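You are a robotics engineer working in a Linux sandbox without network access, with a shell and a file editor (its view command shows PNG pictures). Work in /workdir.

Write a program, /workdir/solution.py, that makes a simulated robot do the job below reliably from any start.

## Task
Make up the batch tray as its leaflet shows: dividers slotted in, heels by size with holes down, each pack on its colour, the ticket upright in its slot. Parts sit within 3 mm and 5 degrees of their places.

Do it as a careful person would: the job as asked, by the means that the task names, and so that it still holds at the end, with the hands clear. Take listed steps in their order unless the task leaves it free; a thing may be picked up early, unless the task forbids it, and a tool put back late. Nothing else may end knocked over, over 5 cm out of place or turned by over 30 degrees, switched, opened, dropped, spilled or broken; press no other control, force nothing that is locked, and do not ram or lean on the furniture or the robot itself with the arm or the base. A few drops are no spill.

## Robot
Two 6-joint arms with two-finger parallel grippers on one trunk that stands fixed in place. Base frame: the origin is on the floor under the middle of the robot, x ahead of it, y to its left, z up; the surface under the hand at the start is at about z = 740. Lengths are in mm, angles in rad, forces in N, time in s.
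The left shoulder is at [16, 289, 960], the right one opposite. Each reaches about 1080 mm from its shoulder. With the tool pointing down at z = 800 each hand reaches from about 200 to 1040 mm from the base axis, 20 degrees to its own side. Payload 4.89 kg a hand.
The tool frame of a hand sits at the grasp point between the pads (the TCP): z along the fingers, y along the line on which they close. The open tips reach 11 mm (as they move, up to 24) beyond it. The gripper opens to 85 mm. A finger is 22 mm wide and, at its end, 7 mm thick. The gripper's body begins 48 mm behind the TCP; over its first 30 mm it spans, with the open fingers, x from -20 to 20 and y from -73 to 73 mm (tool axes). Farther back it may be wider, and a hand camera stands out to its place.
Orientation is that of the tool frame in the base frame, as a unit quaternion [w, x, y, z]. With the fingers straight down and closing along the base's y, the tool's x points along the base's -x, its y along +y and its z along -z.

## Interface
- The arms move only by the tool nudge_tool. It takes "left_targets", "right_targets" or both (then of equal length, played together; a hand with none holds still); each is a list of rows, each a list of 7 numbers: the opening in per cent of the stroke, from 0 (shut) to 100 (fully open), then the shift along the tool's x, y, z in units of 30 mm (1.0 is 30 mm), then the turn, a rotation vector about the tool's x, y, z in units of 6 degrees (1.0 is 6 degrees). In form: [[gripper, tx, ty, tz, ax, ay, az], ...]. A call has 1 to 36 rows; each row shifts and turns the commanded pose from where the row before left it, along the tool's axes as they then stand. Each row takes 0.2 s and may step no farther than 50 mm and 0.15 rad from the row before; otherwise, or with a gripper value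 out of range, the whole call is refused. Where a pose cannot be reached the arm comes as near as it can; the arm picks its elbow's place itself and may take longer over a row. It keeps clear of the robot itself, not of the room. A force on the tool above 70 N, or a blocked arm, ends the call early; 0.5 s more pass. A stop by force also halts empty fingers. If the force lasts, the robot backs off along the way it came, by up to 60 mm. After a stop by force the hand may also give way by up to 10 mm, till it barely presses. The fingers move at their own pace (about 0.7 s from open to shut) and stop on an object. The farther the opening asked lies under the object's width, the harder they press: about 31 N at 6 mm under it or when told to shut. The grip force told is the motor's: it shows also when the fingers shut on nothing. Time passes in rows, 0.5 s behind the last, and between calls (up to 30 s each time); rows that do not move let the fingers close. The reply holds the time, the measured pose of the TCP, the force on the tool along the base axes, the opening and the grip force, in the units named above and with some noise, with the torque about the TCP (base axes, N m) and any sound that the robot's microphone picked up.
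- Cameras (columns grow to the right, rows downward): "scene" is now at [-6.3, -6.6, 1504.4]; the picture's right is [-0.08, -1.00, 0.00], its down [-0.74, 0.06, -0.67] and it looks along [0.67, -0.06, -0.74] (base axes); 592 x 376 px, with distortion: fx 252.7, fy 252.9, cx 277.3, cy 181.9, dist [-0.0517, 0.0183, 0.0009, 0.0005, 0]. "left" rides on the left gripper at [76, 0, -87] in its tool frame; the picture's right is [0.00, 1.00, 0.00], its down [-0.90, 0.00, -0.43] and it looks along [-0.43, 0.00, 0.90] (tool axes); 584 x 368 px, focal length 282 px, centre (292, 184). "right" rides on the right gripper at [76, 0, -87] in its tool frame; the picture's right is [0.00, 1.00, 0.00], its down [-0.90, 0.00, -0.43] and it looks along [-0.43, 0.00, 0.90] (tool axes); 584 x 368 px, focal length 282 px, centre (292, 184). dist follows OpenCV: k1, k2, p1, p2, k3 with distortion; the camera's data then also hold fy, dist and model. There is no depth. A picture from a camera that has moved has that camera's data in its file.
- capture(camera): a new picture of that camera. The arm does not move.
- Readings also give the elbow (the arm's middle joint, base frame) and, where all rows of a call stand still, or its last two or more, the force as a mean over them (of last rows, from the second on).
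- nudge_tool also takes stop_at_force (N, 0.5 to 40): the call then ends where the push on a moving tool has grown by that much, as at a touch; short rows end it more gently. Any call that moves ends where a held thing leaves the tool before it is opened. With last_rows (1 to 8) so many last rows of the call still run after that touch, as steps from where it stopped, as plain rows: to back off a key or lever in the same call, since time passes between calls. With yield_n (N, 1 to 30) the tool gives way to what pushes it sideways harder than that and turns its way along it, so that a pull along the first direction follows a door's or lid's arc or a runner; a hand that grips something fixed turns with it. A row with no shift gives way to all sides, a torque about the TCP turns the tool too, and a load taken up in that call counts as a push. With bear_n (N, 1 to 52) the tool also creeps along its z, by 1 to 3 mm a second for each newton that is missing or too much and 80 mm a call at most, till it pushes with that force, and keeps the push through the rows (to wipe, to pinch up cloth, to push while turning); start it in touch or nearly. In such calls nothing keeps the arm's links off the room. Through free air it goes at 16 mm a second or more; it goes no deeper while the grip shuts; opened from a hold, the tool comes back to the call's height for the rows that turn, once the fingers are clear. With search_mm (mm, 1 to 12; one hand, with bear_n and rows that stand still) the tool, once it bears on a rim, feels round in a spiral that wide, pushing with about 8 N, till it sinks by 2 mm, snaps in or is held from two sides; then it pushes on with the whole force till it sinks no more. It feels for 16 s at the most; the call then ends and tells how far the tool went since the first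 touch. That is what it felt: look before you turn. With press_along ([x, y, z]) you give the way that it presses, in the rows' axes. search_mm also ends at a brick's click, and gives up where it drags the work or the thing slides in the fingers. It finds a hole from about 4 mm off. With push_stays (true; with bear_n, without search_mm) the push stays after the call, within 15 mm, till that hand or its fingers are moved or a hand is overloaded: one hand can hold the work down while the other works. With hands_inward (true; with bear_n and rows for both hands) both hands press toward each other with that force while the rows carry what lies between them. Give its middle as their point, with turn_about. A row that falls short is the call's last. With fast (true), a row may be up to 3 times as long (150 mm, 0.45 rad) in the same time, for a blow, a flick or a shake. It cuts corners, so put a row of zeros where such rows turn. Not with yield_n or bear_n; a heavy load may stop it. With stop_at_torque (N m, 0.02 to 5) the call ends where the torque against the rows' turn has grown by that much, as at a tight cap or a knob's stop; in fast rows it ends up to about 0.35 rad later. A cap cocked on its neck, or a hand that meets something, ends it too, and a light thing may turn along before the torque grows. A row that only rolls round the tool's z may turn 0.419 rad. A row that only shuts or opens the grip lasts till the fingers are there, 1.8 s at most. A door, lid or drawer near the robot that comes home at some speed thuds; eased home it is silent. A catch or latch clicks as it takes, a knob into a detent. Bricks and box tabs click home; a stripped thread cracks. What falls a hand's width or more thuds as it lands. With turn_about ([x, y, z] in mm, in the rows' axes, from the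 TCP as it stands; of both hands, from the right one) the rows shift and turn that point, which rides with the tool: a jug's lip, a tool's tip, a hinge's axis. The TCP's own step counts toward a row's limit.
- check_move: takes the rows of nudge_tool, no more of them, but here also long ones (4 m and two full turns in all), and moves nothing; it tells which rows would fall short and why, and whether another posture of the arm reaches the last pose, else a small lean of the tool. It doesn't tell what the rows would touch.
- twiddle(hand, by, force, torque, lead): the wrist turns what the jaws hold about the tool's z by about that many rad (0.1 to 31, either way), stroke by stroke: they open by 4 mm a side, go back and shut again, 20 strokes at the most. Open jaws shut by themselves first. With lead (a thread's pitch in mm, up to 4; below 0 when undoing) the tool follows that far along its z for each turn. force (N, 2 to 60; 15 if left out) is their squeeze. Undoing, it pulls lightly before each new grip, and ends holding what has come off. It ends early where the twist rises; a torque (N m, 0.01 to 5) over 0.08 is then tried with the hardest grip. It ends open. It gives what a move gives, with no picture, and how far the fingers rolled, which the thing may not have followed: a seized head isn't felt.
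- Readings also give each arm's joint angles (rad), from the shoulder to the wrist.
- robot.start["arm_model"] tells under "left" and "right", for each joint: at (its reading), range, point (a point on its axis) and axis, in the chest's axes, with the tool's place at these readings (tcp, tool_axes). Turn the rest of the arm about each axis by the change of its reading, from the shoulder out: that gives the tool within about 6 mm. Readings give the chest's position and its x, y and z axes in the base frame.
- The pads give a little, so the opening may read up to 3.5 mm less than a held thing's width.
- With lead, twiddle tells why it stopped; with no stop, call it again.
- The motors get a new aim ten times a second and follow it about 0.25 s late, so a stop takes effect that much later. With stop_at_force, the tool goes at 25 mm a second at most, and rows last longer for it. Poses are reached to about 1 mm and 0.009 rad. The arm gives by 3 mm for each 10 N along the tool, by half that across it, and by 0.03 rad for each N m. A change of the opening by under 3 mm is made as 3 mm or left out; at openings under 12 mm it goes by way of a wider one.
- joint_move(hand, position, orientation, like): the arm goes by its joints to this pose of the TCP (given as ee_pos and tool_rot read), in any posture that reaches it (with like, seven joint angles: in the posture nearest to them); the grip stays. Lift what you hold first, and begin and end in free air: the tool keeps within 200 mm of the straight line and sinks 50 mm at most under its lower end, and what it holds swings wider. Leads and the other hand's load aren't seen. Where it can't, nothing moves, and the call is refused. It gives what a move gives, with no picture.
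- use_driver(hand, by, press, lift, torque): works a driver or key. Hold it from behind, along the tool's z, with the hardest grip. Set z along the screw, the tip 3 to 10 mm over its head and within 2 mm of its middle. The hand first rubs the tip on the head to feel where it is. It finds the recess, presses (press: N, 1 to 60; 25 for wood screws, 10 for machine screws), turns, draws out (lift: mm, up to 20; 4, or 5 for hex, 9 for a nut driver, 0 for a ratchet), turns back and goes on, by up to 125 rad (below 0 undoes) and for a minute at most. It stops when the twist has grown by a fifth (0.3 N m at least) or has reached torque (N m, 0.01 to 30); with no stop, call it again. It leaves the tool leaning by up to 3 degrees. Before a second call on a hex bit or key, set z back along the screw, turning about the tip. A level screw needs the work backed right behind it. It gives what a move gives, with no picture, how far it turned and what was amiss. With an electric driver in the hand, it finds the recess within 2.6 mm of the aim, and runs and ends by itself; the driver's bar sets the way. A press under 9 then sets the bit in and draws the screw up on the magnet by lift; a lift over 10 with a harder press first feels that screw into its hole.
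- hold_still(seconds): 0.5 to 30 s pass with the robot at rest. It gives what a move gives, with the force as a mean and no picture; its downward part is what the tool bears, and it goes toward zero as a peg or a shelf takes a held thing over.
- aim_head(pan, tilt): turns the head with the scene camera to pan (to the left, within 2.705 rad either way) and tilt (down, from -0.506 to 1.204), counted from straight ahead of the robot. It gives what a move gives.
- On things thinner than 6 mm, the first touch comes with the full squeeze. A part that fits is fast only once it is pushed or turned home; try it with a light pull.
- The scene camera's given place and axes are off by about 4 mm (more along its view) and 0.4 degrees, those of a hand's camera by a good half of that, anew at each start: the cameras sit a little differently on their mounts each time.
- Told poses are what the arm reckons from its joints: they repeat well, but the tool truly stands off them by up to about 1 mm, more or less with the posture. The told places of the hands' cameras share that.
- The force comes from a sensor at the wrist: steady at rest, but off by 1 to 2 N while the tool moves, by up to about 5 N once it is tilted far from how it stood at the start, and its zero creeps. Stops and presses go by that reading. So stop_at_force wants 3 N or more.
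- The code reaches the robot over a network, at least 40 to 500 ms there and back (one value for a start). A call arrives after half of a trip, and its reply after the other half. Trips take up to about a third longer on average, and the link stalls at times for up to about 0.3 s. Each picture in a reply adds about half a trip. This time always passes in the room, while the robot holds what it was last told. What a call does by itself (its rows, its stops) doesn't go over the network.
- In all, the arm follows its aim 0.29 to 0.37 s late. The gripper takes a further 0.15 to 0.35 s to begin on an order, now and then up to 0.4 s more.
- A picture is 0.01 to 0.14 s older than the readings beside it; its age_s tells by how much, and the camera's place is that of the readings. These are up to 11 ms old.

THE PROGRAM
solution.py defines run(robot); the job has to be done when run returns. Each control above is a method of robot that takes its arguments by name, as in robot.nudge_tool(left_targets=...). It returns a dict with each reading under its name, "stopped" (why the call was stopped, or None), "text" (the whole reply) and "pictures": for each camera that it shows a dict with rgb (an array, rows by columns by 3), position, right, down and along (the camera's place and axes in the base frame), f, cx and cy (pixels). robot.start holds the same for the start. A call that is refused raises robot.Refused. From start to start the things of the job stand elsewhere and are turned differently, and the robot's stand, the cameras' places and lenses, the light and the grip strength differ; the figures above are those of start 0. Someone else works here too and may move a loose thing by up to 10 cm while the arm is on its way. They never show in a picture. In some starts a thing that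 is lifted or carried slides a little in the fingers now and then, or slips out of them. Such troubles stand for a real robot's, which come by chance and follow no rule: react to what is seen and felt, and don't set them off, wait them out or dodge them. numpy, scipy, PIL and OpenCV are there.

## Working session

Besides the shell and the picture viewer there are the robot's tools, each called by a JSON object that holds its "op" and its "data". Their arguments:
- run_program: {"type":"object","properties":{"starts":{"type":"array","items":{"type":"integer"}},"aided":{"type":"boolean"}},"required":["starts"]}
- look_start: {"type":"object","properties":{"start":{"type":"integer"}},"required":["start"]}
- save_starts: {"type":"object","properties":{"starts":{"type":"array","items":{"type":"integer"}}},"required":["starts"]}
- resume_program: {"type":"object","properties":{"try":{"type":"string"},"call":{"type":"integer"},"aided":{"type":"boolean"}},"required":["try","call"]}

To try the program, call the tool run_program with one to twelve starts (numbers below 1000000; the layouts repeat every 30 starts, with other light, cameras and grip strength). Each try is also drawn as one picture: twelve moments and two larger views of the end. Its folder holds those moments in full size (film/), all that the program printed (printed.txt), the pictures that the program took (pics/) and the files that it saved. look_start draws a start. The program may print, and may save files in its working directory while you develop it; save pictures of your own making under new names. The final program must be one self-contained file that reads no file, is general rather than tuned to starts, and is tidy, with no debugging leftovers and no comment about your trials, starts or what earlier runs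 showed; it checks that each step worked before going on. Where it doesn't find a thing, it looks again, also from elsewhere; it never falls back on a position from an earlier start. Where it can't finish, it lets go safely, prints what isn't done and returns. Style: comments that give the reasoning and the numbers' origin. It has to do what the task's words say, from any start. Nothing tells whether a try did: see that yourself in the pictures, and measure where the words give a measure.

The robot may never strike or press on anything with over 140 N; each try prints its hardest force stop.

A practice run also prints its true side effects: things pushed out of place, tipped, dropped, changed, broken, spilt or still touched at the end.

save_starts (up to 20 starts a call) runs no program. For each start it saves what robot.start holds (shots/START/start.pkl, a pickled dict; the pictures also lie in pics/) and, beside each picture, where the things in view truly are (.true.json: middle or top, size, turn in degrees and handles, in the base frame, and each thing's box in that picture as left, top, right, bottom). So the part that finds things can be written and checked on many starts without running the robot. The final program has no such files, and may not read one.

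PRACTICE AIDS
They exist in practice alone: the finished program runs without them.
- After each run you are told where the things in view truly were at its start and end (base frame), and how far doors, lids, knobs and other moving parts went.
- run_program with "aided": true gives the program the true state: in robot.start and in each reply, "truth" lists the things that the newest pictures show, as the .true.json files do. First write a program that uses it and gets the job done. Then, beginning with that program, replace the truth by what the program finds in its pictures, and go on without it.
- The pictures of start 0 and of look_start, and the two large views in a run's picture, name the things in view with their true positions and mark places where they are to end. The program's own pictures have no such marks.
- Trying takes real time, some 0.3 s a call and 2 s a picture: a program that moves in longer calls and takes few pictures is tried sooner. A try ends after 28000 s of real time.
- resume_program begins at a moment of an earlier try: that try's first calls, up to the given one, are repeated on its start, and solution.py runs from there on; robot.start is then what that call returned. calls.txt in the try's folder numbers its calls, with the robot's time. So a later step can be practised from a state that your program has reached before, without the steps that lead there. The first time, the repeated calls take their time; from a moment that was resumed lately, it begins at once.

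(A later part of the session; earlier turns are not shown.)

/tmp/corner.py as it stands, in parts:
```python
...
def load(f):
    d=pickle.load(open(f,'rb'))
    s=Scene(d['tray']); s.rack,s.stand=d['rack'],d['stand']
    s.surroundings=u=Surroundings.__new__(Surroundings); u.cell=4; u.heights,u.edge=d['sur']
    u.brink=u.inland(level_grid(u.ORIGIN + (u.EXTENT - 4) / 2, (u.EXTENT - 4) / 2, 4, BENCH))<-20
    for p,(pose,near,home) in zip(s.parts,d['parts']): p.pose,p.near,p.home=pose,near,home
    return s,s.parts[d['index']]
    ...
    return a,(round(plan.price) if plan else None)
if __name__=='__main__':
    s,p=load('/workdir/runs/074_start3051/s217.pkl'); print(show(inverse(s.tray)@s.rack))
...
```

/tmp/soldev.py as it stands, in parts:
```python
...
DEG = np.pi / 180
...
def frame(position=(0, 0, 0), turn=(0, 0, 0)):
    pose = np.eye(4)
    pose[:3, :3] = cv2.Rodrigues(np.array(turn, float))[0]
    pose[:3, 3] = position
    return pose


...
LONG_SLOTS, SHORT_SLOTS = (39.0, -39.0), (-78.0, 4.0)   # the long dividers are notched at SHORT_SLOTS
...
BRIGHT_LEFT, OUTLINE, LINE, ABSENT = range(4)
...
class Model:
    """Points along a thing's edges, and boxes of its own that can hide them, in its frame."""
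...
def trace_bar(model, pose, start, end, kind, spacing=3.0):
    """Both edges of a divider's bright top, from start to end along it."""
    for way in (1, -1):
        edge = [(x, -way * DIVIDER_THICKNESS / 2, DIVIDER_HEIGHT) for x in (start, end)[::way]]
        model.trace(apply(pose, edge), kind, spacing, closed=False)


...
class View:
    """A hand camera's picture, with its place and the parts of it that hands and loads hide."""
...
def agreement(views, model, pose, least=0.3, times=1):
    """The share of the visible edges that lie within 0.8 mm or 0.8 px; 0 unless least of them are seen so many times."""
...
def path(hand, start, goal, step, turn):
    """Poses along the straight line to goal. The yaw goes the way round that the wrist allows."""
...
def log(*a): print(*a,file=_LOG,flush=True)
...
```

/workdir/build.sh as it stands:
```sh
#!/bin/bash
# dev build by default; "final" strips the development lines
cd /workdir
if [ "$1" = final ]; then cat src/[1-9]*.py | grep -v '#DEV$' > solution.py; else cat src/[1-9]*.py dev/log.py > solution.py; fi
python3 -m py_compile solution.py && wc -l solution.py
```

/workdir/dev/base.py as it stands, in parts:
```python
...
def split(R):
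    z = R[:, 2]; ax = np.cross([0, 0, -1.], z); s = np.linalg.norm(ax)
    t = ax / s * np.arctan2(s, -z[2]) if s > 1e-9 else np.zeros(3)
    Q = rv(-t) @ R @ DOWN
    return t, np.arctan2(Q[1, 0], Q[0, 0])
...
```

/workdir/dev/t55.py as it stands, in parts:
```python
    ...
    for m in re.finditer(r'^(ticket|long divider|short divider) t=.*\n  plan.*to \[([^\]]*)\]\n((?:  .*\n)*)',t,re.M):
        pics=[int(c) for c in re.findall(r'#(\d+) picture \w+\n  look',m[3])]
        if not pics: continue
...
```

```bash
cd /workdir && for r in 081_start3047 081_start3017; do echo == $r; awk '/EMULATED/{n++} n==2{print; if(/grip/)exit}' runs/$r/log.txt | cut -c1-150; done; sed -n '/^def face_models/,/^def tray_model/p' src/2_shapes.py | cut -c1-160
```

```text
== 081_start3047
  EMULATED DROP at row 2
TROUBLE the part has left the fingers
  #93 picture left
  #95 picture left
  #97 picture left
  upright short divider 0.56 [ 660.09  238.7   740.     -0.     -0.   -168.84]
  tumbled 0.94 [659.8  238.91 742.73   0.06  -1.2   11.38]
  found TRUE-est [0.4 0.  0.3] yaw -0.4 tilt 178
short divider t=272.2 at [659.8  238.91 742.73   0.06  -1.2   11.38] off [168.98 -70.9   -3.27  -0.88  -0.96 -80.03]
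  plan Plan left price 4.7 grasp 0.0 to [-78.   0.   6.  90.]
  #99 picture left
  look 0.97 [-1.16  0.14 -0.  ] TRUE-est [ 1.6 -0.1 -0.6] yaw -0.4 tilt 178
  grip 4.0 of 4.0 opening 22 [0.1, 0.0, -0.2]
== 081_start3017
  EMULATED DROP at row 2
TROUBLE the part has left the fingers
  #116 picture left
  #118 picture left
  #120 picture left
  upright short divider 0.91 [659.23 235.19 740.     0.     0.   178.72]
  found TRUE-est [-0.8  0.2  0. ] yaw -179.7 tilt 180
short divider t=330.8 at [659.23 235.19 740.     0.     0.   178.72] off [164.63 -70.98  -6.     0.     0.    87.33]
  plan Plan left price 4.2 grasp 0.0 to [-78.  -0.   6.  90.]
  #122 picture left
  look 0.98 [ 1.45 -0.28  0.01] TRUE-est [-2.2  0.4  0. ] yaw -179.7 tilt 180
  grip 4.0 of 4.0 opening 22 [0.4, 0.2, 0.4]
def face_models(thickness, strokes):
    """Both faces of a plate from (path, kind, spacing); paths are in x and z, anticlockwise as seen from -y."""
    faces = {side: Model(through=(0, -side * thickness, 0)) for side in (1, -1)}
    for (side, face), (path, kind, spacing) in itertools.product(faces.items(), strokes):
        face.trace([(x, side * thickness / 2, z) for x, z in path][::-side], kind, spacing, closed=False)
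    return faces


def trace_bar(model, pose, start, end, kind, spacing=3.0):
    """Both edges of a divider's bright top, from start to end along it."""
    for way in (1, -1):
        edge = [(x, -way * DIVIDER_THICKNESS / 2, DIVIDER_HEIGHT) for x in (start, end)[::way]]
        model.trace(apply(pose, edge), kind, spacing, closed=False)


def divider_kind(name):
    half, height = DIVIDER_LENGTH[name] / 2, DIVIDER_HEIGHT
    upper, lower = (SHORT_SLOTS, ()) if name == "long" else ((), LONG_SLOTS[::-1])
    mouths = [x + side * NOTCH[-1][0] for x in upper for side in (-1, 1)]
    stops = [-half] + mouths + [half]
    top = Model()
    for start, end in zip(stops[::2], stops[1::2]):
        trace_bar(top, frame(), start, end, BRIGHT_LEFT)
    for start, end in zip(mouths[::2], mouths[1::2]):
        trace_bar(top, frame(), start + 1.5, end - 1.5, ABSENT, 1.0)
    for way in (1, -1):
        top.trace([(way * half, way * y, height) for y in (-1.2, 1.2)], BRIGHT_LEFT, 0.4, closed=False)
        trace_bar(top, frame(), way * (half + 22) - 18, way * (half + 22) + 18, ABSENT)
    kind = Kind(name, "divider", rectangle(half, DIVIDER_THICKNESS / 2), height, top, rest=6.0)
    profile = ([(-half, 0)] + [(x + dx, depth) for x in lower for dx, depth in NOTCH] + [(half, 0), (half, height)]
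               + [(x - dx, height - depth) for x in upper[::-1] for dx, depth in NOTCH] + [(-half, height), (-half, 0)])
    # A wall or a strip of tape has two long edges too, so ends and notches get more points to the millimetre.
    strokes = [(edge, BRIGHT_LEFT, 4.0 if abs(edge[1][0] - edge[0][0]) > 10 else 1.8) for edge in zip(profile, profile[1:])]
    strokes += [([(x - 18 * way, z), (x + 18 * way, z)], ABSENT, 4.0)
                for x in (half + 22, -half - 22) for way, z in ((1, 0), (-1, height))]
    kind.faces = face_models(DIVIDER_THICKNESS, strokes)
    return kind


def heel_kind(size):
    outline = heel_outline(size)
    top = at_height(outline, HEEL_SIZE[size][2] + HEEL_SLOPE * outline[:, 0])
    kind = Kind(size, "heel", outline, top[:, 2].max(), Model().trace(top, BRIGHT_LEFT))
    kind.body[:, 2] *= (HEEL_SIZE[size][2] + HEEL_SLOPE * kind.body[:, 0]) / kind.height
    underside = at_height(HEEL_TAPER * outline, 0)
    hollow = at_height(outline * (0.57, 0.485) - (0.064 * HEEL_SIZE[size][0], 0), 0)
    kind.all_round = Model(solid=np.r_[top, underside]).trace(top, OUTLINE).trace(underside, OUTLINE).trace(hollow, OUTLINE, 4)
    for corner in (0, -1):
        kind.all_round.trace([top[corner], underside[corner]], OUTLINE, closed=False)
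    return kind


def pack_kind(colour):
    outline = grown(pack_outline(colour), 0.85)
    x, y, yaw = TOP_COVER[colour]
    top = apply(flat(x, y, 0, yaw), at_height(outline, PACK_HEIGHT))
    return Kind(colour, "pack", outline, PACK_HEIGHT, Model().trace(top, BRIGHT_LEFT))


def ticket_kind():
    length, thickness, height = TICKET_SIZE
    x, y = length / 2, thickness / 2
    standing, hidden = Model(), RIM - TICKET_IN_SLOT        # by its stand or its slot
    for side in (1, -1):
        standing.trace([(-x, side * y, hidden), (-x, side * y, height), (x, side * y, height), (x, side * y, hidden)],
                       OUTLINE, closed=False)
        # All that shows of its ends from straight above.
        standing.trace([(side * x, -0.5, height), (side * x, 0.5, height)], OUTLINE, 0.2, closed=False)
    standing.block(corners((-x, x), (-y, y), (0, height)), -0.05)
    kind = Kind("", "ticket", rectangle(x, y), height, standing, rest=TICKET_IN_STAND)
    kind.faces = face_models(thickness, [([(-x, 0), (x, 0), (x, height), (-x, height), (-x, 0)], OUTLINE, 2.0)])
    return kind


DIVIDERS = {name: divider_kind(name) for name in DIVIDER_LENGTH}
HEELS = [heel_kind(size) for size in HEEL_SIZE]
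PACKS = [pack_kind(colour) for colour in PACK_HALF]
TICKET = ticket_kind()
# The ticket when it has fallen on a face, with its top toward -y, and the ticket's own frame in that one.
CARD_OUTLINE = rectangle(TICKET_SIZE[0] / 2, TICKET_SIZE[2] / 2)
CARD = Kind("fallen", "ticket", CARD_OUTLINE, TICKET_SIZE[1], Model().trace(at_height(CARD_OUTLINE, TICKET_SIZE[1]), OUTLINE))
TICKET_ON_CARD = frame((0, TICKET_SIZE[2] / 2, TICKET_SIZE[1] / 2), (np.pi / 2, 0, 0))

# The places in the tray's frame, in the leaflet's order. A plate that is the same at both ends may stand either way round.
PLACES = {
    DIVIDERS["long"]: [flat(0, y, FLOOR) for y in LONG_SLOTS],
    DIVIDERS["short"]: [flat(x, 0, FLOOR, way * np.pi / 2) for x in SHORT_SLOTS for way in (1, -1)],
    **{kind: [flat(x, ROWS[kind.name], FLOOR) for x in HEEL_COLUMNS] for kind in HEELS},
    **{kind: [flat(PACK_COLUMN, ROWS[kind.name], FLOOR)] for kind in PACKS},
    TICKET: [flat(*TICKET_SLOT, TICKET_IN_SLOT, yaw) for yaw in (0, np.pi)],
}


def tray_model(contents=(), dividers=True):
```

```bash
cd /workdir && sed -n '/^def agreement/,/^class Sweep/p' src/3_vision.py | cut -c1-170; grep -n "^def \|^class \|^[A-Z_, ]* = " src/3_vision.py; grep -l "tilt 1[5-8][0-9]" runs/0[5-8]*/log.txt | while read f; do n=$(grep -B3 "found.*tilt 1[5-8][0-9]" $f | grep -c "upright .* divider"); [ $n -gt 0 ] && echo $f $n; done
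```

```text
def agreement(views, model, pose, least=0.3, times=1):
    """The share of the visible edges that lie within 0.8 mm or 0.8 px; 0 unless least of them are seen so many times."""
    hits, count, seen = 0.0, 0, 0
    for view in views:
        match = Match(view, model, pose, 2.5)
        hit = match.clear * (np.abs(match.off) < 0.8 * np.maximum(1, match.scale))
        hits += np.sum(np.where(match.kinds == ABSENT, -2, 1) * hit)
        count += np.sum(match.kinds != ABSENT)
        seen = seen + match.seen
    return float(hits / count) if np.mean(seen[model.kinds != ABSENT] >= times) >= least and count else 0.0


def gauss_newton(terms, spread, state):
    """One step for unknowns now at state, each expected within its spread of zero (0 holds it fast)."""
    matrix, pull = np.eye(len(spread)), -state / np.where(spread > 0, spread, np.inf)
    for match, slope in terms:
        slope, weights = slope * spread, match.weights()
        matrix += slope.T @ (slope * weights[:, None])
        pull += slope.T @ (weights * match.off)
    return np.linalg.solve(matrix, pull) * spread


LYING = (30, 30, 0, 0, 0, 0.5)      # a thing on level ground can only shift and turn
STANDING = (30, 30, 0, 0.05, 0, 0.5)        # the ticket may also lean by some 4 degrees in its stand
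TUMBLED = (10, 10, 10, 0.3, 0.3, 0.3)
ON_EDGE = (10, 10, 10, 0, 0.3, 0.3)     # a divider's thin top tells nothing of a roll about its length


def fit(views, model, pose, spread=LYING, reaches=(5, 3, 2, 1, 1), **in_view):
    """Move a model onto its edges in the pictures. Returns the agreement and the pose."""
    moved = np.zeros(6)
    for reach in reaches:
        matches = [Match(view, model, pose, reach) for view in views]
        step = gauss_newton([(match, match.by_pose) for match in matches], np.array(spread, float), moved)
        pose, moved = pose @ frame(step[:3], step[3:]), moved + step
    return agreement(views, model, pose, **in_view), pose


def by_score(results):
    return sorted(results, key=lambda result: -result[0])


def best_fit(views, model, poses, **options):
    return by_score(fit(views, model, pose, **options) for pose in poses)[0]


def calibrate(close, far, model, pose):
    """Correct both cameras' mounts on pictures of one thing from many sides. Returns its pose and the mounts.

    The task gives a mount as off by some 2 mm, more along its view, and 0.25 degrees. The arm's own
    error, about 0.4 mm, differs with the posture, so each picture gets a small correction of its own.
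    """
    mount, arm = (2, 2, 3.5, 0.005, 0.005, 0.005), (0.4, 0.4, 0.4, 0.0007, 0.0007, 0.0007)
    spread = np.concatenate([LYING, mount, mount] + [arm] * len(close + far))
    state = np.zeros((3 + len(close + far), 6))
    # While most edges are still matched to their neighbours, each round gains only a little. On the
    # far pictures they would stay matched so, and these join in only when the mounts are about right.
    rounds = [(close, reach) for reach in np.repeat((8, 6, 4, 3, 2), 4)]
    rounds += [(close + far, reach) for reach in np.repeat((4, 3, 2, 1), 3)]
    for views, reach in rounds:
        terms = []
        for index, view in enumerate(views):
            rows = [1 + HANDS.index(view.hand), 3 + index]
            view.mount = state[rows].sum(0)
            match = Match(view, model, pose, reach)
            slope = np.zeros((len(match.off),) + state.shape)
            slope[:, 0], slope[:, rows] = match.by_pose, match.by_mount[:, None]
            terms.append((match, slope.reshape(-1, state.size)))
        step = gauss_newton(terms, spread, state.ravel()).reshape(-1, 6)
        pose, state = pose @ frame(step[0, :3], step[0, 3:]), state + step
    return pose, dict(zip(HANDS, state[1:3]))


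def level_grid(centre, half, cell, z):
    xs, ys = (np.arange(c - h, c + h + cell / 2, cell) for c, h in zip(centre, np.broadcast_to(half, 2)))
    return np.stack(np.broadcast_arrays(xs[None], ys[:, None], float(z)), -1)


def edge_field(views, grid):
    """Direction of the edges on a level, as a doubled angle so that bright and dark sides count alike."""
    field, count = np.zeros(grid.shape[:2] + (2,), np.float32), np.zeros(grid.shape[:2], np.float32)
    for view in views:
        image, free = view.plan(grid)
        free = ndimage.binary_erosion(free)
        gx, gy = cv2.Sobel(image, -1, 1, 0) / 4, cv2.Sobel(image, -1, 0, 1) / 4
        energy = (gx * gx + gy * gy).sum(2) + 3 * (2.5 * view.grain) ** 2
        field += np.stack([(gx * gx - gy * gy).sum(2), 2 * (gx * gy).sum(2)], -1) * (free / energy)[..., None]
        count += free
    return cv2.GaussianBlur(field / np.maximum(count, 1)[..., None], (0, 0), 0.7)


class Sweep:
4:BURNT = 248     # a colour this bright has run into the camera's limit
7:def tip_reach(opening):
12:def finger_bodies(opening):
21:HAND_BODIES = [np.r_[corners((-20, 20), (-20, 20), (-48,)), corners((-56, 42), (-72, 72), (-80, -95)),
26:class View:
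88:class Match:
148:def agreement(views, model, pose, least=0.3, times=1):
160:def gauss_newton(terms, spread, state):
170:LYING = (30, 30, 0, 0, 0, 0.5)      # a thing on level ground can only shift and turn
171:STANDING = (30, 30, 0, 0.05, 0, 0.5)        # the ticket may also lean by some 4 degrees in its stand
172:TUMBLED = (10, 10, 10, 0.3, 0.3, 0.3)
173:ON_EDGE = (10, 10, 10, 0, 0.3, 0.3)     # a divider's thin top tells nothing of a roll about its length
176:def fit(views, model, pose, spread=LYING, reaches=(5, 3, 2, 1, 1), **in_view):
186:def by_score(results):
190:def best_fit(views, model, poses, **options):
194:def calibrate(close, far, model, pose):
221:def level_grid(centre, half, cell, z):
226:def edge_field(views, grid):
239:class Sweep:
242:    LAYER, DIRECTIONS = 3.0, 12
286:def yellowness(view):
296:def stands_yellow(views, pose):
302:def yellow_spots(views, heights):
319:def yellow_cards(views, spots):
336:def top_up(views, pose):
runs/081_start3017/log.txt 7
runs/081_start3047/log.txt 9
```

```bash
cd /workdir && ./build.sh >/dev/null && cp solution.py /tmp/soldev.py && cp dev/solution_075.py solution.py; cat > /tmp/notch.py <<'E'
from corner import *
import glob,re
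def views_of(run,calls):
    P=sorted(glob.glob(f'/workdir/runs/{run}/p[0-9]*.pkl'),key=lambda f:int(re.findall(r'p(\d+)\.pkl',f)[0]))
    I=sorted([f for f in glob.glob(f'/workdir/runs/{run}/pics/*.png') if not os.path.basename(f).startswith('000')],key=lambda f:int(os.path.basename(f).split('_')[0]))
    N=[int(re.findall(r'p(\d+)\.pkl',f)[0]) for f in P]
    _,mounts=pickle.load(open(f'/workdir/runs/{run}/cal.pickle','rb')); out=[]
    for c in calls:
        i=N.index(c); d=pickle.load(open(P[i],'rb')); pic=dict(d['pic'],rgb=cv2.imread(I[i])[...,::-1]); assert d['hand'] in I[i]
        sp=np.interp(np.median(cv2.imread(f'/workdir/runs/{run}/pics/000_{d["hand"]}.png')),(150,200),(0,1.5))
        out.append(View(d['hand'],pic,mounts[d['hand']],sp))
    return out
def cases():
    for f in sorted(glob.glob('/workdir/runs/0[3-9]*/log.txt')):
        run=f.split('/')[-2]; pics=[]; up=tu=None
        for l in open(f):
            if m:=re.match(r'  #(\d+) picture',l): pics.append(int(m[1]))
            elif l.startswith('  upright'):
                m=re.match(r'  upright (\w+) divider (\S+) \[(.*)\]',l); up=m and (m[1],float(m[2]),np.array(m[3].split(),float)); tu=None
            elif (m:=re.match(r'  tumbled (\S+) \[(.*)\]',l)): tu=(float(m[1]),np.array(m[2].split(),float))
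            elif up and (m:=re.match(r'  found TRUE-est \[(.*)\] yaw \S+ tilt (\d+)',l)):
                t=int(m[2]); v=tu[1] if tu and up[1]<0.94*tu[0] else up[2]
                if (t<20 or t>160) and np.abs(np.array(m[1].split(),float)).max()<6: yield run,pics[-3:],up[0],frame(v[:3],v[3:]*DEG),t
if __name__=='__main__':
    R=collections.defaultdict(list)
    for run,calls,name,pose,t in cases():
        try: V=views_of(run,calls)
        except Exception as e: continue
        m=Model()
        for x in (SHORT_SLOTS if name=='long' else LONG_SLOTS): trace_bar(m,frame(),x-2.8,x+2.8,BRIGHT_LEFT,1.0)
        R[name,t>90].append((round(agreement(V,m,pose),2),run[:3]+run[9:]+':'+str(calls[0])))
    for k,v in R.items(): print(k,len(v),[a for a,b in sorted(v)],sorted(v)[:2],sorted(v)[-2:])
E
cd /tmp && time python3 notch.py
```

```text
('short', False) 78 [0.89, 0.89, 0.91, 0.92, 0.93, 0.95, 0.96, 0.96, 0.97, 0.97, 0.97, 0.98, 0.98, 0.98, 0.98, 0.98, 0.98, 0.98, 0.98, 0.98, 0.98, 0.98, 0.98, 0.98, 0.98, 0.99, 0.99, 0.99, 0.99, 0.99, 0.99, 0.99, 0.99, 0.99, 0.99, 0.99, 0.99, 0.99, 0.99, 0.99, 0.99, 0.99, 0.99, 0.99, 0.99, 0.99, 0.99, 0.99, 0.99, 0.99, 0.99, 0.99, 0.99, 0.99, 0.99, 0.99, 0.99, 0.99, 0.99, 0.99, 0.99, 0.99, 0.99, 0.99, 0.99, 0.99, 1.0, 1.0, 1.0, 1.0, 1.0, 1.0, 1.0, 1.0, 1.0, 1.0, 1.0, 1.0] [(0.89, '0743050:186'), (0.89, '0803033:150')] [(1.0, '0813058:72'), (1.0, '0813058:85')]
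('long', False) 26 [0.22, 0.25, 0.25, 0.32, 0.33, 0.34, 0.36, 0.38, 0.38, 0.38, 0.39, 0.4, 0.41, 0.41, 0.42, 0.43, 0.45, 0.47, 0.48, 0.49, 0.5, 0.53, 0.54, 0.55, 0.62, 0.67] [(0.22, '0743042:62'), (0.25, '034136:32')] [(0.62, '034136:62'), (0.67, '0743050:142')]
('short', True) 16 [0.4, 0.41, 0.42, 0.43, 0.43, 0.45, 0.45, 0.46, 0.46, 0.47, 0.48, 0.49, 0.49, 0.5, 0.5, 0.54] [(0.4, '0813017:222'), (0.41, '0813047:223')] [(0.5, '0813017:143'), (0.54, '0813047:93')]
real	0m9.282s
user	0m8.478s
sys	0m0.220s
```

```bash
cd /workdir && ls && ls dev src && wc -l src/*.py solution.py && cat build.sh
```

```text
__pycache__
build.sh
dev
heel_print.pickle
montage.py
old
pics
runs
shapes.pickle
shots
show.py
solution.py
src
start0
t24.py
t25.py
t26.py
t27.py
t28.py
t29.py
t30.py
t31.py
t32.py
t33.py
t34.py
t35.py
t36.py
t37.py
t38.py
t39.py
t40.py
truth.py
v
dev:
base.py
bias.py
crop.py
d.sh
drop.py
drop2.py
drop3.py
e1.py
e2.py
e3.py
e4.py
e5.py
e6.py
expo.py
expo2.py
expo3.py
hand.py
hand0.py
held.py
lib.py
log.py
packfix.py
packsum.py
pic.py
r047.txt
r048.txt
r066.txt
r075.txt
resume.py
resume2.py
s.sh
score.py
slides.py
solution_047.py
solution_059.py
solution_061.py
solution_066.py
solution_072.py
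solution_073.py
solution_075.py
src_ctx10a
src_ctx11a
src_ctx12a
src_ctx13a
src_ctx14a
src_ctx15a
src_ctx15b
src_ctx6
src_ctx8a
src_ctx9a
sub.py
sum.py
t41.py
t45.py
t50.py
t51.py
t52.py
t53.py
t54.py
t55.py
t56.py
t57.py
t58.py
t59.py
t60.py
t61.py
t62.py
t70.py
x0.py

src:
1_head.py
2_shapes.py
3_vision.py
4_arms.py
5_scene.py
6_plan.py
7_job.py
    81 src/1_head.py
   313 src/2_shapes.py
   347 src/3_vision.py
   183 src/4_arms.py
   274 src/5_scene.py
   520 src/6_plan.py
   712 src/7_job.py
  2328 solution.py
  4758 total
#!/bin/bash
# dev build by default; "final" strips the development lines
cd /workdir
if [ "$1" = final ]; then cat src/[1-9]*.py | grep -v '#DEV$' > solution.py; else cat src/[1-9]*.py dev/log.py > solution.py; fi
python3 -m py_compile solution.py && wc -l solution.py
```

```bash
cd /workdir && cat src/7_job.py
```

```text
# -------------------------------------------------------------------------------------- job

WORK_AREA = ((750.0, 0.0), (400.0, 660.0))      # middle and half size of the bench within reach
TRAVEL = BENCH + 140.0      # an empty hand at this height is over everything on the bench
PARKED = {hand: flat(450, 520 * SIDE[hand], 1100) @ DOWN for hand in HANDS}
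# Of the 3 mm and 5 degrees allowed, 1 mm and 1 degree are kept for the error of sight. A part is
# put closer than that, so that the last inspection does not fail it for a second error of sight.
STILL_GOOD, NEAR_ENOUGH = (2.0, 4 * DEG), (1.6, 2.8 * DEG)
# A slot holds a plate to about a millimetre. Sight, which goes by the plate's top, only has to tell that it is in.
IN_ITS_SLOT = (2.4, 4 * DEG)
TRAY_SEEN = 0.45    # its model agrees by 0.9, in a glare by 0.6, and where it is not by 0.2
MOST_PULLS = 2      # of 20 mm each, so that the tray stays within 5 cm of its place
MOST_TRIES = 24     # moves of one part; a fallen ticket alone takes some eight


class Job:
    def __init__(self, robot):
        self.arms, self.scene = Arms(robot), None
        self.tray_lost, self.pulls = False, 0
        self.undone = None      # the steps still to do, once the parts have been found

    # ---- getting about

    @staticmethod
    def overhead(hand, pose):
        return drawn_in(hand, raised(pose, max(0.0, TRAVEL - pose[2, 3])))

    def travel(self, hand, goal):
        """Take an empty hand to goal, over the top of everything."""
        way = [self.overhead(hand, self.arms.aim[hand]), self.overhead(hand, goal), goal]
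        if self.arms.move(hand, *way) or np.linalg.norm(self.arms.pose(hand)[:3, 3] - goal[:3, 3]) > 10:
            raise Trouble(f"the {hand} hand did not get where it should")

    def park(self, hand):
        if np.linalg.norm(self.arms.aim[hand][:3, 3] - PARKED[hand][:3, 3]) > 10:
            self.travel(hand, PARKED[hand])

    def feel(self, hand, goal, force=4.0, slow=8.0):
        """Go to goal with a stop at touch, the last slow mm at 5 mm a second. Returns the way left."""
        left = goal[:3, 3] - self.arms.aim[hand][:3, 3]
        near = frame(-slow * left / max(np.linalg.norm(left), slow)) @ goal
        way = path(hand, self.arms.aim[hand], near, 4.0, 0.03) + path(hand, near, goal, 1.0, 0.01)
        self.arms.play({hand: way}, stop_at_force=force)
        return float(np.linalg.norm(goal[:3, 3] - self.arms.pose(hand)[:3, 3]))

    def withdraw(self, hand):
        """Draw the fingers back along themselves, and open them wide once they are out of the cells."""
        tool = self.arms.aim[hand]
        self.arms.move(hand, tool @ frame((0, 0, -24)), step=8.0)
        self.arms.opening[hand] = STROKE
        self.arms.move(hand, tool @ frame((0, 0, -34)), hovering(tool))

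    # ---- looking

    def overview(self, shift=0.0):
        """Six pictures from 430 mm up that take in the bench; shift moves them for a second opinion."""
        views = []
        for x, y, yaw, pitch in ((740, 250, 0, 27), (840, 480, -90, 10), (545, 370, 0, 12)):
            goals = {hand: camera_at((x - abs(shift) / 2, (y + shift) * SIDE[hand], 1170), yaw * SIDE[hand] * DEG, pitch * DEG)
                     for hand in HANDS}
            if min(self.arms.aim[hand][2, 3] for hand in HANDS) < 1000:      # under the leaflets' tops
                for hand in HANDS:
                    self.park(hand)
            self.arms.move_both(goals)
            views += [self.arms.view(hand) for hand in HANDS]
        return views

    def look_round(self, point, reach, turn=0):
        """Pictures of a point from three sides, by the hand that gets there and sees best."""
        poses = {hand: [] for hand in HANDS}
        for hand, side in itertools.product(poses, (-1, 0, 1)):
            # The bench's far corners can only be seen from farther off.
            options = [(abs(swing - 75) / 10 + (slant - 22) / 4 + farther / 10,
                        camera_on(point, reach + farther, (side * swing + turn) * DEG, slant * DEG))
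                       for swing in (75, 50, 25) for slant, farther in ((22, 0), (32, 0), (42, 0), (48, 120))]
            poses[hand] += by_price(option for option in options if Posture(hand, option[1]).possible())[:1]
        hand = min(poses, key=lambda hand: sum(price + 3 * self.arms.spill[hand] - 100 for price, _ in poses[hand])
                   - SIDE[hand] * point[1] / 1000)
        if not poses[hand]:
            raise Trouble("a place to look at is out of reach")
        self.park(OTHER[hand])
        self.arms.opening[hand] = STROKE
        views = []
        for _, pose in poses[hand]:
            self.travel(hand, pose)
            views.append(self.arms.view(hand))
        return views

    @staticmethod
    def sweep_for_tray(views, model, centre, half):
        sweep = Sweep(views, centre, half, np.hypot(*INSIDE), cell=4.0)
        found = sweep.likeliest(model, frame((0, 0, BENCH)), np.arange(0, 360, 4) * DEG, count=4, most_points=400)
        return best_fit(views, model, found, reaches=(10, 8, 5, 3, 2, 1), least=0.1)

    def set_up(self):
        """Find the tray, correct both cameras' mounts on its prints and find the parts."""
        model = tray_model()
        for shift in (0, -70, 70):
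            views, close = self.overview(shift), []
            _, tray = self.sweep_for_tray(views, model, *WORK_AREA)
            for hand in ("right", "left"):
                self.park(OTHER[hand])
                # Turned and slanted differently, so that a mount's shifts and turns can be told apart.
                for yaw, slant in ((-80, 20), (0, 25), (80, 5)):
                    pose = camera_on(tray[:3, 3], 275, yaw * DEG * SIDE[hand], slant * DEG)
                    if Posture(hand, pose).possible():
                        self.travel(hand, pose)
                        close.append(self.arms.view(hand))
            tray, mounts = calibrate(close, views, model, tray)
            scores = [agreement([view], model, tray) for view in close]
            log('tray', show(tray), mounts, np.array(scores)); _pickle.dump((tray, mounts), open('cal.pickle', 'wb'))  #DEV
            if len(scores) >= 4 and min(scores) > TRAY_SEEN:
                self.scene, self.arms.mount = Scene(tray), mounts
                return self.take_stock(views, close)
        raise Trouble("the tray was not found")

    def take_stock(self, views, close):
        scene, rack = self.scene, Model()
        for name, y in RACK:
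            rack.join(DIVIDERS[name].upright, flat(0, y, 0))
        found = Sweep(views + close, *WORK_AREA, 210, cell=3.0).likeliest(
            rack, frame((0, 0, BENCH + DIVIDERS["long"].rest)), np.arange(0, 360, 2) * DEG, count=5, most_points=250)
        score, pose = best_fit(views + close, rack, found, reaches=(8, 5, 3, 2, 1))
        log('rack', score, show(pose))  #DEV
        if score > 0.5:
            scene.rack = raised(pose, BENCH - pose[2, 3])
            for name, y in RACK:
                part = next(part for part in scene.parts if part.kind is DIVIDERS[name] and part.pose is None)
                scene.settle(part, pose @ flat(0, y, 0))
        sweep = Sweep(views + close, *WORK_AREA, max(kind.half_length for kind in PACKS) + 8)
        for part in scene.parts:
            if part.kind.family != "divider":
                score, pose = scene.find_upright(part, sweep)
                log(' ', part.kind, round(score, 2), show(pose)[[0, 1, 5]] if score else None)  #DEV
                # From so far up, a drawing on a leaflet can pass for a part, so doubtful ones get a closer look.
                if score > SURE + 0.1:
                    scene.settle(part, pose)
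                elif score:
                    part.lose(pose[:3, 3])
        for part in scene.parts:
            if part.pose is None:
                self.find(part)
        tray = apply(scene.tray, corners((-168, 168), (-125, 140), (0, RIM)))
        rack = [] if scene.rack is None else [apply(scene.rack, corners((-107, 107), (-55, 55), (0, 15)))]
        scene.surroundings = Surroundings(views, [tray] + rack + [apply(part.pose, part.kind.body) for part in scene.parts])

    def follow_tray(self, views):
        """Correct the tray's place on pictures that show some of it. Returns False if it is not where it was."""
        scene, turn = self.scene, 0.003 * len(views) ** 2
        score, tray = fit(views, scene.tray_model(), scene.tray, (3, 3, 0, 0, 0, turn), (8, 5, 5, 3, 2, 1), least=0.02)
        log('  tray', round(score, 2), showd(scene.tray, tray)[[0, 1, 5]])  #DEV
        self.tray_lost = score < TRAY_SEEN
        if not self.tray_lost:
            # Dividers are easy to find but have half a millimetre of play, so prints and ribs have the last word.
            scene.move_tray(fit(views, scene.tray_model(dividers=False), tray, (0.5, 0.5, 0, 0, 0, turn), (2, 1, 1))[1])
            log('  fine', showd(tray, scene.tray)[[0, 1, 5]])  #DEV
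        return not self.tray_lost

    def find_tray(self):
        """Look for the tray round where it was last, and then all over the bench."""
        scene, near = self.scene, self.scene.tray
        for shift in (0, -70, 70):
            views = self.look_round(near[:3, 3], 360, shift / 4)
            score, tray = self.sweep_for_tray(views, scene.tray_model(), near[:2, 3], 130)
            if score > TRAY_SEEN:
                scene.move_tray(tray)
                if self.follow_tray(views):
                    return views
            _, near = self.sweep_for_tray(self.overview(shift), scene.tray_model(), *WORK_AREA)
        raise Trouble("the tray is no longer to be seen")

    def sight(self, part, views, centre, half):
        sweep = Sweep(views, centre, half, part.kind.half_length + 45, cell=2.0 if np.max(half) < 200 else 3.0)
        upright = self.scene.find_upright(part, sweep)
        log('  upright', part.kind, round(upright[0], 2), show(upright[1]) if upright[0] else None)  #DEV
        if upright[0] > CERTAIN or self.undone is None:     # before the first step, nothing has fallen
            return upright
        tumbled = self.scene.find_tumbled(part, sweep)
        log('  tumbled', round(tumbled[0], 2), show(tumbled[1]) if tumbled[0] else None)  #DEV
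        # With three more ways to move, a tumbled model always fits a little better, also to a part that lies level.
        if upright[0] >= 0.94 * tumbled[0] or upright[0] > LIKELY and np.abs(
                apply(upright[1], part.kind.body) - apply(tumbled[1], part.kind.body)).max() < 5:
            return max(upright[0], tumbled[0]), upright[1]
        return tumbled

    def find(self, part):
        """Look for a part round where it was last, and then all over the bench."""
        kind, near, doubtful = part.kind, part.near, []
        dump(self, part)  #DEV
        for shift in (0, -70, 70, None):
            if near is not None:
                point = np.r_[near[:2], BENCH + 20]
                # Far enough off to take in the part after a move or a fall of 130 mm.
                score, pose = self.sight(part, self.look_round(point, 260 + 0.7 * kind.half_length, (shift or 0) / 5), point[:2], 130)
                if score > SURE:
                    log('  found', true_error(self.arms, kind, pose))  #DEV
                    return self.scene.settle(part, pose)
                part.ruled_out.append(point)
                doubtful += [(score, pose)] * (score > LIKELY)
            if shift is not None:
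                score, pose = self.sight(part, self.overview(shift), *WORK_AREA)
                near = (pose @ kind.middle)[:3, 3] if score else None
        if not doubtful:
            raise Trouble(f"the {kind} was not found")
        # Nothing on the bench fits better, and it is looked at once more before it is taken.
        return self.scene.settle(part, by_score(doubtful)[0][1])

    def measure(self, part, views, expected):
        """Measure a part on close pictures. Returns False if it is not about there."""
        kind, starts = part.kind, [expected]
        if not is_level(expected):
            spread = (1, 1, 1, 0.02, 0.005, 0.005)
        elif not kind.faces:
            # A pack fits almost as well when slid along its own arc, so the fit starts from several places.
            spread = LYING
            starts = [expected @ flat(x, 0, 0, yaw * DEG) for x in (0, -5, 5) for yaw in (0, -4, 4)]
        elif kind is TICKET and len(views) > 1:
            spread = STANDING
        else:
            # A plate is seen edge on, and only the rack gives its notches a plain background to tell its place along.
            spread = (0 if kind is TICKET or self.scene.over_tray(expected) else 2, 30, 0, 0, 0, 0.02)
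            starts = [expected @ flat(0, y, 0) for y in (0, -2, 2)]     # or one of its edges may be taken for the other
        model = kind.model(expected).among(self.scene.relief(without=part))
        score, pose = best_fit(views, model, starts, spread=spread, least=0.15)
        log('  look', round(score, 2), showd(expected, pose)[[0, 1, 5]], true_error(self.arms, kind, pose))  #DEV
        if score < LIKELY or spread is STANDING and not stands_yellow(views, pose):
            part.lose((expected @ kind.middle)[:3, 3])
        else:
            part.pose = kind.straightened(pose) if spread is STANDING else pose
        return part.pose is not None

    def check(self, part, hand, expected):
        """Measure a part, and the tray with it, on a picture from right over it."""
        kind, view = part.kind, self.arms.view(hand)
        if not self.measure(part, [view], expected):
            raise Trouble(f"the {kind} is not where it should be")
        pose = part.pose
        if self.scene.over_tray(pose):
            before = self.scene.tray
            self.follow_tray([view])
            if kind.faces and is_level(pose):       # its place along is not seen, but it goes with the tray
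                pose = pose @ frame(((inverse(pose) @ self.scene.tray @ inverse(before) @ pose)[0, 3], 0, 0))
        self.scene.settle(part, pose)

    def inspect(self):
        """Measure all that is in the tray once more, since a later step may have touched an earlier one's part."""
        views = self.look_round(self.scene.tray[:3, 3], 300)
        if not self.follow_tray(views):
            views = self.find_tray()
        for part in self.scene.contents():
            self.measure(part, views, part.pose)

    # ---- taking a part

    def hover_over(self, part, plan):
        """Bring the hand over a part and look once more. Returns the tool's pose for the grasp."""
        self.park(OTHER[plan.hand])
        self.arms.opening[plan.hand] = STROKE
        self.travel(plan.hand, hovering(part.pose @ plan.grasp.take))
        expected, missed, part.missed = part.pose, part.missed, None
        try:
            self.check(part, plan.hand, expected)
        except Trouble:
            if missed is None or distance(missed, expected) > 2:
                part.missed = expected
< truncated lines 267-440 >
...roach(hand, tool, plan.grasp.width)
        # A touch 5 mm early is on some other thing, which must not be dragged along.
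        if self.feel(hand, raised(tool, 14), slow=1) > 3 or self.feel(hand, raised(tool, -4), force=3.0) > 4 + 5:
            part.shunned.append(tool)
            part.lose(part.pose[:3, 3])
            self.withdraw(hand)
            raise Trouble(f"the fingers met something over the {part.kind}")
        start = arms.aim[hand]
        end = self.scene.tray @ place @ inverse(part.pose) @ start
        pace, push = 1, 4
        if part.kind is CARD and is_level(part.pose):
            # It has far to go. A faster hand needs a harder push to stay in touch, and then gives way by 2 mm.
            pace, push, way = 4, 10, end[:3, 3] - start[:3, 3]
            end = frame(2 * way / max(np.linalg.norm(way), 1)) @ end
        arms.move(hand, *pace * [start], start, end, end, step=2.0 * pace, turn=0.03 * pace,
                  bear_n=push, press_along=(-start[2, :3]).tolist())
        log('  slide:', showd(end, arms.pose(hand)), arms.reading[hand + '_ft_force'])  #DEV
        arms.move(hand, raised(arms.aim[hand], 10), step=4.0)

    def shift(self, part, plan, place):
        """Slide a pack between the fingers: first at its present height, so that an end comes off a divider."""
        arms, hand, middle = self.arms, plan.hand, part.kind.middle
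        pose, goal = self.seize(part, plan), self.scene.tray @ place
        now, then = (pose @ middle)[:3, 3], (goal @ middle)[:3, 3]
        over = flat(*then[:2], now[2] + 1, yaw_of(goal) - yaw_of(pose)) @ frame(-now) @ pose
        arms.move(hand, raised(arms.aim[hand], 1), over @ plan.grasp.hold, step=2.0, turn=0.03, stop_at_force=10)
        self.feel(hand, goal @ plan.grasp.hold)
        log('  slide:', arms.reading[hand + '_ft_force'])  #DEV
        arms.let_go(hand, RELEASE)

    def slide(self, part, plan):
        place, part.slides = inverse(self.scene.tray) @ plan.goal, part.slides + 1
        (self.shift if part.kind.family == "pack" else self.drag)(part, plan, place)
        self.withdraw(plan.hand)
        self.check(part, plan.hand, self.scene.tray @ place)

    def pull_tray(self, plan):
        """Draw the tray along, with the shut fingers behind its wall."""
        arms, hand, scene = self.arms, plan.hand, self.scene
        pull = inverse(scene.tray) @ plan.goal
        self.park(OTHER[hand])
        self.travel(hand, hovering(scene.tray @ plan.grasp.take))
        if self.follow_tray([arms.view(hand)]):
            self.approach(hand, scene.tray @ plan.grasp.take, 0)
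            if self.feel(hand, scene.tray @ plan.grasp.take) < 3:
                goal, self.pulls = scene.tray @ pull, self.pulls + 1
                arms.move(hand, goal @ plan.grasp.hold, goal @ plan.grasp.take, step=3.0, stop_at_force=15)
                log('  pulled', arms.reading['stopped'], arms.reading[hand + '_ft_force'])  #DEV

    def shove(self, plate, plan):
        """Push a plate that lies aslant by its edge. The finger tips would only skid on its slope."""
        hand, tool = plan.hand, self.hover_over(plate, plan)
        plate.shunned.append(tool)      # so that a push that does nothing is not tried twice
        self.approach(hand, tool, 0)
        if self.feel(hand, tool, force=3.0) < 3:
            self.arms.move(hand, plan.goal @ plan.grasp.hold, step=3.0, stop_at_force=4)
        log('  shove', showd(plan.goal @ plan.grasp.hold, self.arms.pose(hand)), self.arms.reading[hand + '_ft_force'])  #DEV

    def free(self, part, planner):
        """Make room for the fingers at a part that can neither be taken nor slid under their tips."""
        if self.pulls < MOST_PULLS and (plan := planner.tray_pull()):
            log('  tray pull', plan.hand, plan.price)  #DEV
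            self.pull_tray(plan)
        elif part.kind.family == "divider" and (plan := planner.lay_flat()):
            log('  lay flat', plan.hand, plan.price)  #DEV
            self.shove(part, plan)
        else:
            raise Cornered(f"there is no way to take the {part.kind}")
        self.withdraw(plan.hand)
        self.tray_lost = True
        part.lose((part.pose @ part.kind.middle)[:3, 3])

    # ---- a ticket that has fallen on its face

    def scooping_place(self, card, goals):
        """The best place at the edge that the robot confirms, since the hand comes in low and near the trunk."""
        for hand in HANDS:
            self.park(hand)
        for place, onward in itertools.islice(CardPlanner(self.scene, card).scoops(goals), 60):
            start = hovering(raised(scooping(place, onward.grasp), -SCOOP_DROP))
            if self.arms.reaches(onward.hand, self.overhead(onward.hand, start), start, scooping(place, onward.grasp)):
                return place, onward
        raise Trouble("there is no place to take the fallen ticket")

    def scoop(self, card, plan):
        """Reach under the ticket's overhanging top, tip it up and grip it."""
        arms, hand = self.arms, plan.hand
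        tool = scooping(card.pose, plan.grasp)
        low = raised(tool, -SCOOP_DROP)
        self.park(OTHER[hand])
        self.travel(hand, hovering(low))
        self.approach(hand, low, SCOOP_OPENING)
        there = self.feel(hand, low) < 2
        log('  under', there, showd(low, arms.pose(hand)))  #DEV
        if there:
            arms.move(hand, tool, step=4.0)
        if not (there and arms.shut_on(hand, plan.grasp.width)):
            arms.grip(hand, SCOOP_OPENING)
            self.withdraw(hand)
            raise Trouble("the fingers did not get under the ticket")
        arms.move(hand, raised(tool, 20), step=6.0)

    def rescue(self, part, goals):
        """It cannot be pinched off the bench. So slide by slide it goes part way over the front edge, to be taken by its faces."""
        card = Part(CARD)
        card.pose, card.shunned = part.pose @ flat(0, 0, 0, np.pi * (part.pose[2, 1] < 0)) @ inverse(TICKET_ON_CARD), part.shunned
        part.lose(card.pose[:3, 3])
        # On the bench its corners come out up to 3 mm off; the lowest thing for it to rest on is 8 mm high.
        height = apply(card.pose, CARD.body)[:, 2].max() - BENCH
        level = height < 6
        part.slides += not level
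        if level:
            card.pose = flat(*card.pose[:2, 3], BENCH, yaw_of(card.pose))
        # Off the stand's foot it is slid, and off anything higher it is pushed; every third try goes the other way.
        if not level and (height > 17) == bool(part.slides % 3) and (plan := CardPlanner(self.scene, card).shove()):
            log('  leg shove', plan.hand, round(plan.price, 1), show(card.pose), '->', show(plan.goal))  #DEV
            self.shove(card, plan)
        else:
            place, onward = self.scooping_place(card, goals)
            log('  rescue at', show(place), onward.hand, onward.price, show(onward.grasp.hold))  #DEV
            if place is card.pose:
                self.scoop(card, onward)
                self.deliver(part, onward)
                return
            plan = CardPlanner(self.scene, card).toward(place, 230 if level else 48)
            if not plan:
                raise Trouble("the fallen ticket cannot be slid toward the bench's edge")
            log('  leg', plan.hand, round(plan.price, 1), show(card.pose), '->', show(plan.goal))  #DEV
            self.drag(card, plan, inverse(self.scene.tray) @ plan.goal)
            part.lose(0.6 * plan.goal[:3, 3] + 0.4 * card.pose[:3, 3])     # it may have stayed behind the fingers
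        self.withdraw(plan.hand)
        self.tray_lost = True       # the ticket can push it along with less force than a stop can be set to

    # ---- the steps

    def advance(self, part, places):
        """Do whatever brings a part nearer to one of its places."""
        kind, planner = part.kind, Planner(self.scene, part)
        dump(self, part)  #DEV
        # A plate's second place is the other way round, and has to be clearly easier to be worth the half turn.
        goals = [(3 * index, self.scene.tray @ place) for index, place in enumerate(places)]
        goal = goals[0][1]
        log(f'{kind} t={self.arms.reading["clock"]} at', show(part.pose), 'off', showd(goal, part.pose))  #DEV
        in_its_cell = distance(part.pose, goal) < 25 and abs(wrap(yaw_of(part.pose) - yaw_of(goal))) < 50 * DEG
        slides = kind.family == "pack" or kind.family == "heel" and is_level(part.pose)
        slide = planner.slide(goal) if slides and in_its_cell else None
        # A slide is the gentler correction; where three have not done it, the part is lifted out again.
        if slide and part.slides < 3:
            return self.slide(part, slide)
        plan = planner.move(goals)
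        if not plan or plan.price > 30:
            stopovers = [(price + 10, place) for price, place in planner.stopovers(goals)]
            options = [plan, planner.move(stopovers)]
            if kind.family == "divider" and kind.model(part.pose) is not kind.upright:
                home = [] if part.home is None else [(20, part.home)]
                options.append(planner.relay(goals + home + stopovers))
            plan = cheapest_of(options)
        if not plan and kind is TICKET and kind.model(part.pose) is not kind.upright:
            return self.rescue(part, goals)
        if not plan and not kind.faces and kind.model(part.pose) is kind.upright and (slide := slide or planner.make_room()):
            log('  make room', showd(part.pose, slide.goal))  #DEV
            return self.slide(part, slide)
        if not plan and kind.all_round:
            plan = planner.righting()
        if not plan:
            return self.free(part, planner)
        log(f'  plan {type(plan).__name__} {plan.hand} price {plan.price:.1f} grasp {plan.grasp.price:.1f} to', show(inverse(self.scene.tray) @ plan.goal)[[0, 1, 2, 5]])  #DEV
        plan = self.take(part, plan)
        if isinstance(plan, Relay):
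            self.hand_over(part, plan)
            plan = plan.onward
        self.deliver(part, plan)

    def set_down(self, hand):
        """After trouble: lower whatever a hand still holds until it touches, and let go. Returns where."""
        if self.arms.load[hand]:
            with contextlib.suppress(Dropped):
                self.feel(hand, raised(self.arms.aim[hand], BENCH - self.arms.aim[hand][2, 3]))
            point = self.arms.pose(hand)[:3, 3]
            self.arms.let_go(hand, 8.0)
            self.withdraw(hand)
            return point
        return None

    def in_place(self, part, places, limits):
        limits = IN_ITS_SLOT if part.kind.faces else limits
        return part.pose is not None and any(within(self.scene.tray @ place, part.pose, limits) for place in places)

    def bring(self, part, places):
        """Work at a part until it is seen in one of places, which are given in the tray's frame."""
        for attempt in range(MOST_TRIES + 1):
            if self.tray_lost:
                self.find_tray()
            if part.pose is None:
                self.find(part)
            if self.in_place(part, places, NEAR_ENOUGH if attempt < 4 else STILL_GOOD):
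                log('  DONE', part.kind, showd(self.scene.tray @ places[0], part.pose)[[0, 1, 5]])  #DEV
                return
            if attempt < MOST_TRIES:
                try:
                    self.advance(part, places)
                except Trouble as trouble:
                    print(f"Trying again, as {trouble}.")
                    log('TROUBLE', trouble)  #DEV
                    for point in [getattr(trouble, "point", None)] + [self.set_down(hand) for hand in HANDS]:
                        if point is not None:
                            part.lose(point)
                    if isinstance(trouble, Cornered):
                        self.bring_twin(part)
                        part.lose((part.pose @ part.kind.middle)[:3, 3])
        raise Trouble(f"the {part.kind} would not go into its place")

    def bring_twin(self, part):
        """The leaflet leaves the order of two like parts free, and the other may be what is in this one's way."""
        for twin, places in self.undone[1:2]:
            if twin.kind is part.kind and twin is not part:
                self.bring(twin, places)

    def steps(self):
        """The leaflet's order: each part with its places. A plate that is the same at both ends has two."""
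        steps = []
        for kind, places in PLACES.items():
            # The nearer divider goes first, so that the other is not carried over it.
            parts = sorted((part for part in self.scene.parts if part.kind is kind),
                           key=lambda part: distance(part.pose, self.scene.tray))
            if kind.family == "heel":       # either heel of a pair may go into either cell
                def price(part, place):
                    plan = Planner(self.scene, part).move([(0, self.scene.tray @ place)])
                    return plan.price if plan else 100
                parts = min(parts, parts[::-1], key=lambda parts: sum(map(price, parts, places)))
            share = len(places) // len(parts)
            steps += [(part, places[share * index:share * (index + 1)]) for index, part in enumerate(parts)]
        return steps

    def work(self):
        self.set_up()
        steps = self.steps()
        self.undone = list(steps)
        for _ in range(3):
            while self.undone:
                self.bring(*self.undone[0])
                self.undone.pop(0)
            self.inspect()
            self.undone = [step for step in steps if not self.in_place(*step, STILL_GOOD)]
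            log('FINAL', [str(part.kind) for part, _ in self.undone], np.array([min(np.linalg.norm(offset(self.scene.tray @ place, part.pose)[:3]) for place in places) for part, places in steps if part.pose is not None]).round(1))  #DEV
            if not self.undone:
                return
        raise Trouble("the last inspection keeps finding parts out of place")

    def clear_hands(self):
        for hand in HANDS:
            with contextlib.suppress(Trouble):
                self.set_down(hand)
            with contextlib.suppress(Trouble):
                self.park(hand)


def within(place, pose, limits):
    miss = offset(place, pose)
    return np.linalg.norm(miss[:3]) < limits[0] and np.linalg.norm(miss[3:]) < limits[1]


def run(robot):
    job = Job(robot)
    try:
        job.work()
        print("The tray is made up, and every part was seen in its place.")
    except Exception as trouble:        # whatever it is, the hands still have to let go and come clear
        undone = "everything" if job.undone is None else ", ".join(str(part.kind) for part, _ in job.undone)
        print(f"Stopped, as {trouble}. Not done: {undone or 'the last inspection'}.")
        log('FAILED', trouble, __import__('traceback').format_exc())  #DEV
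    job.clear_hands()
    log('END', job.arms.reading['clock'])  #DEV
```

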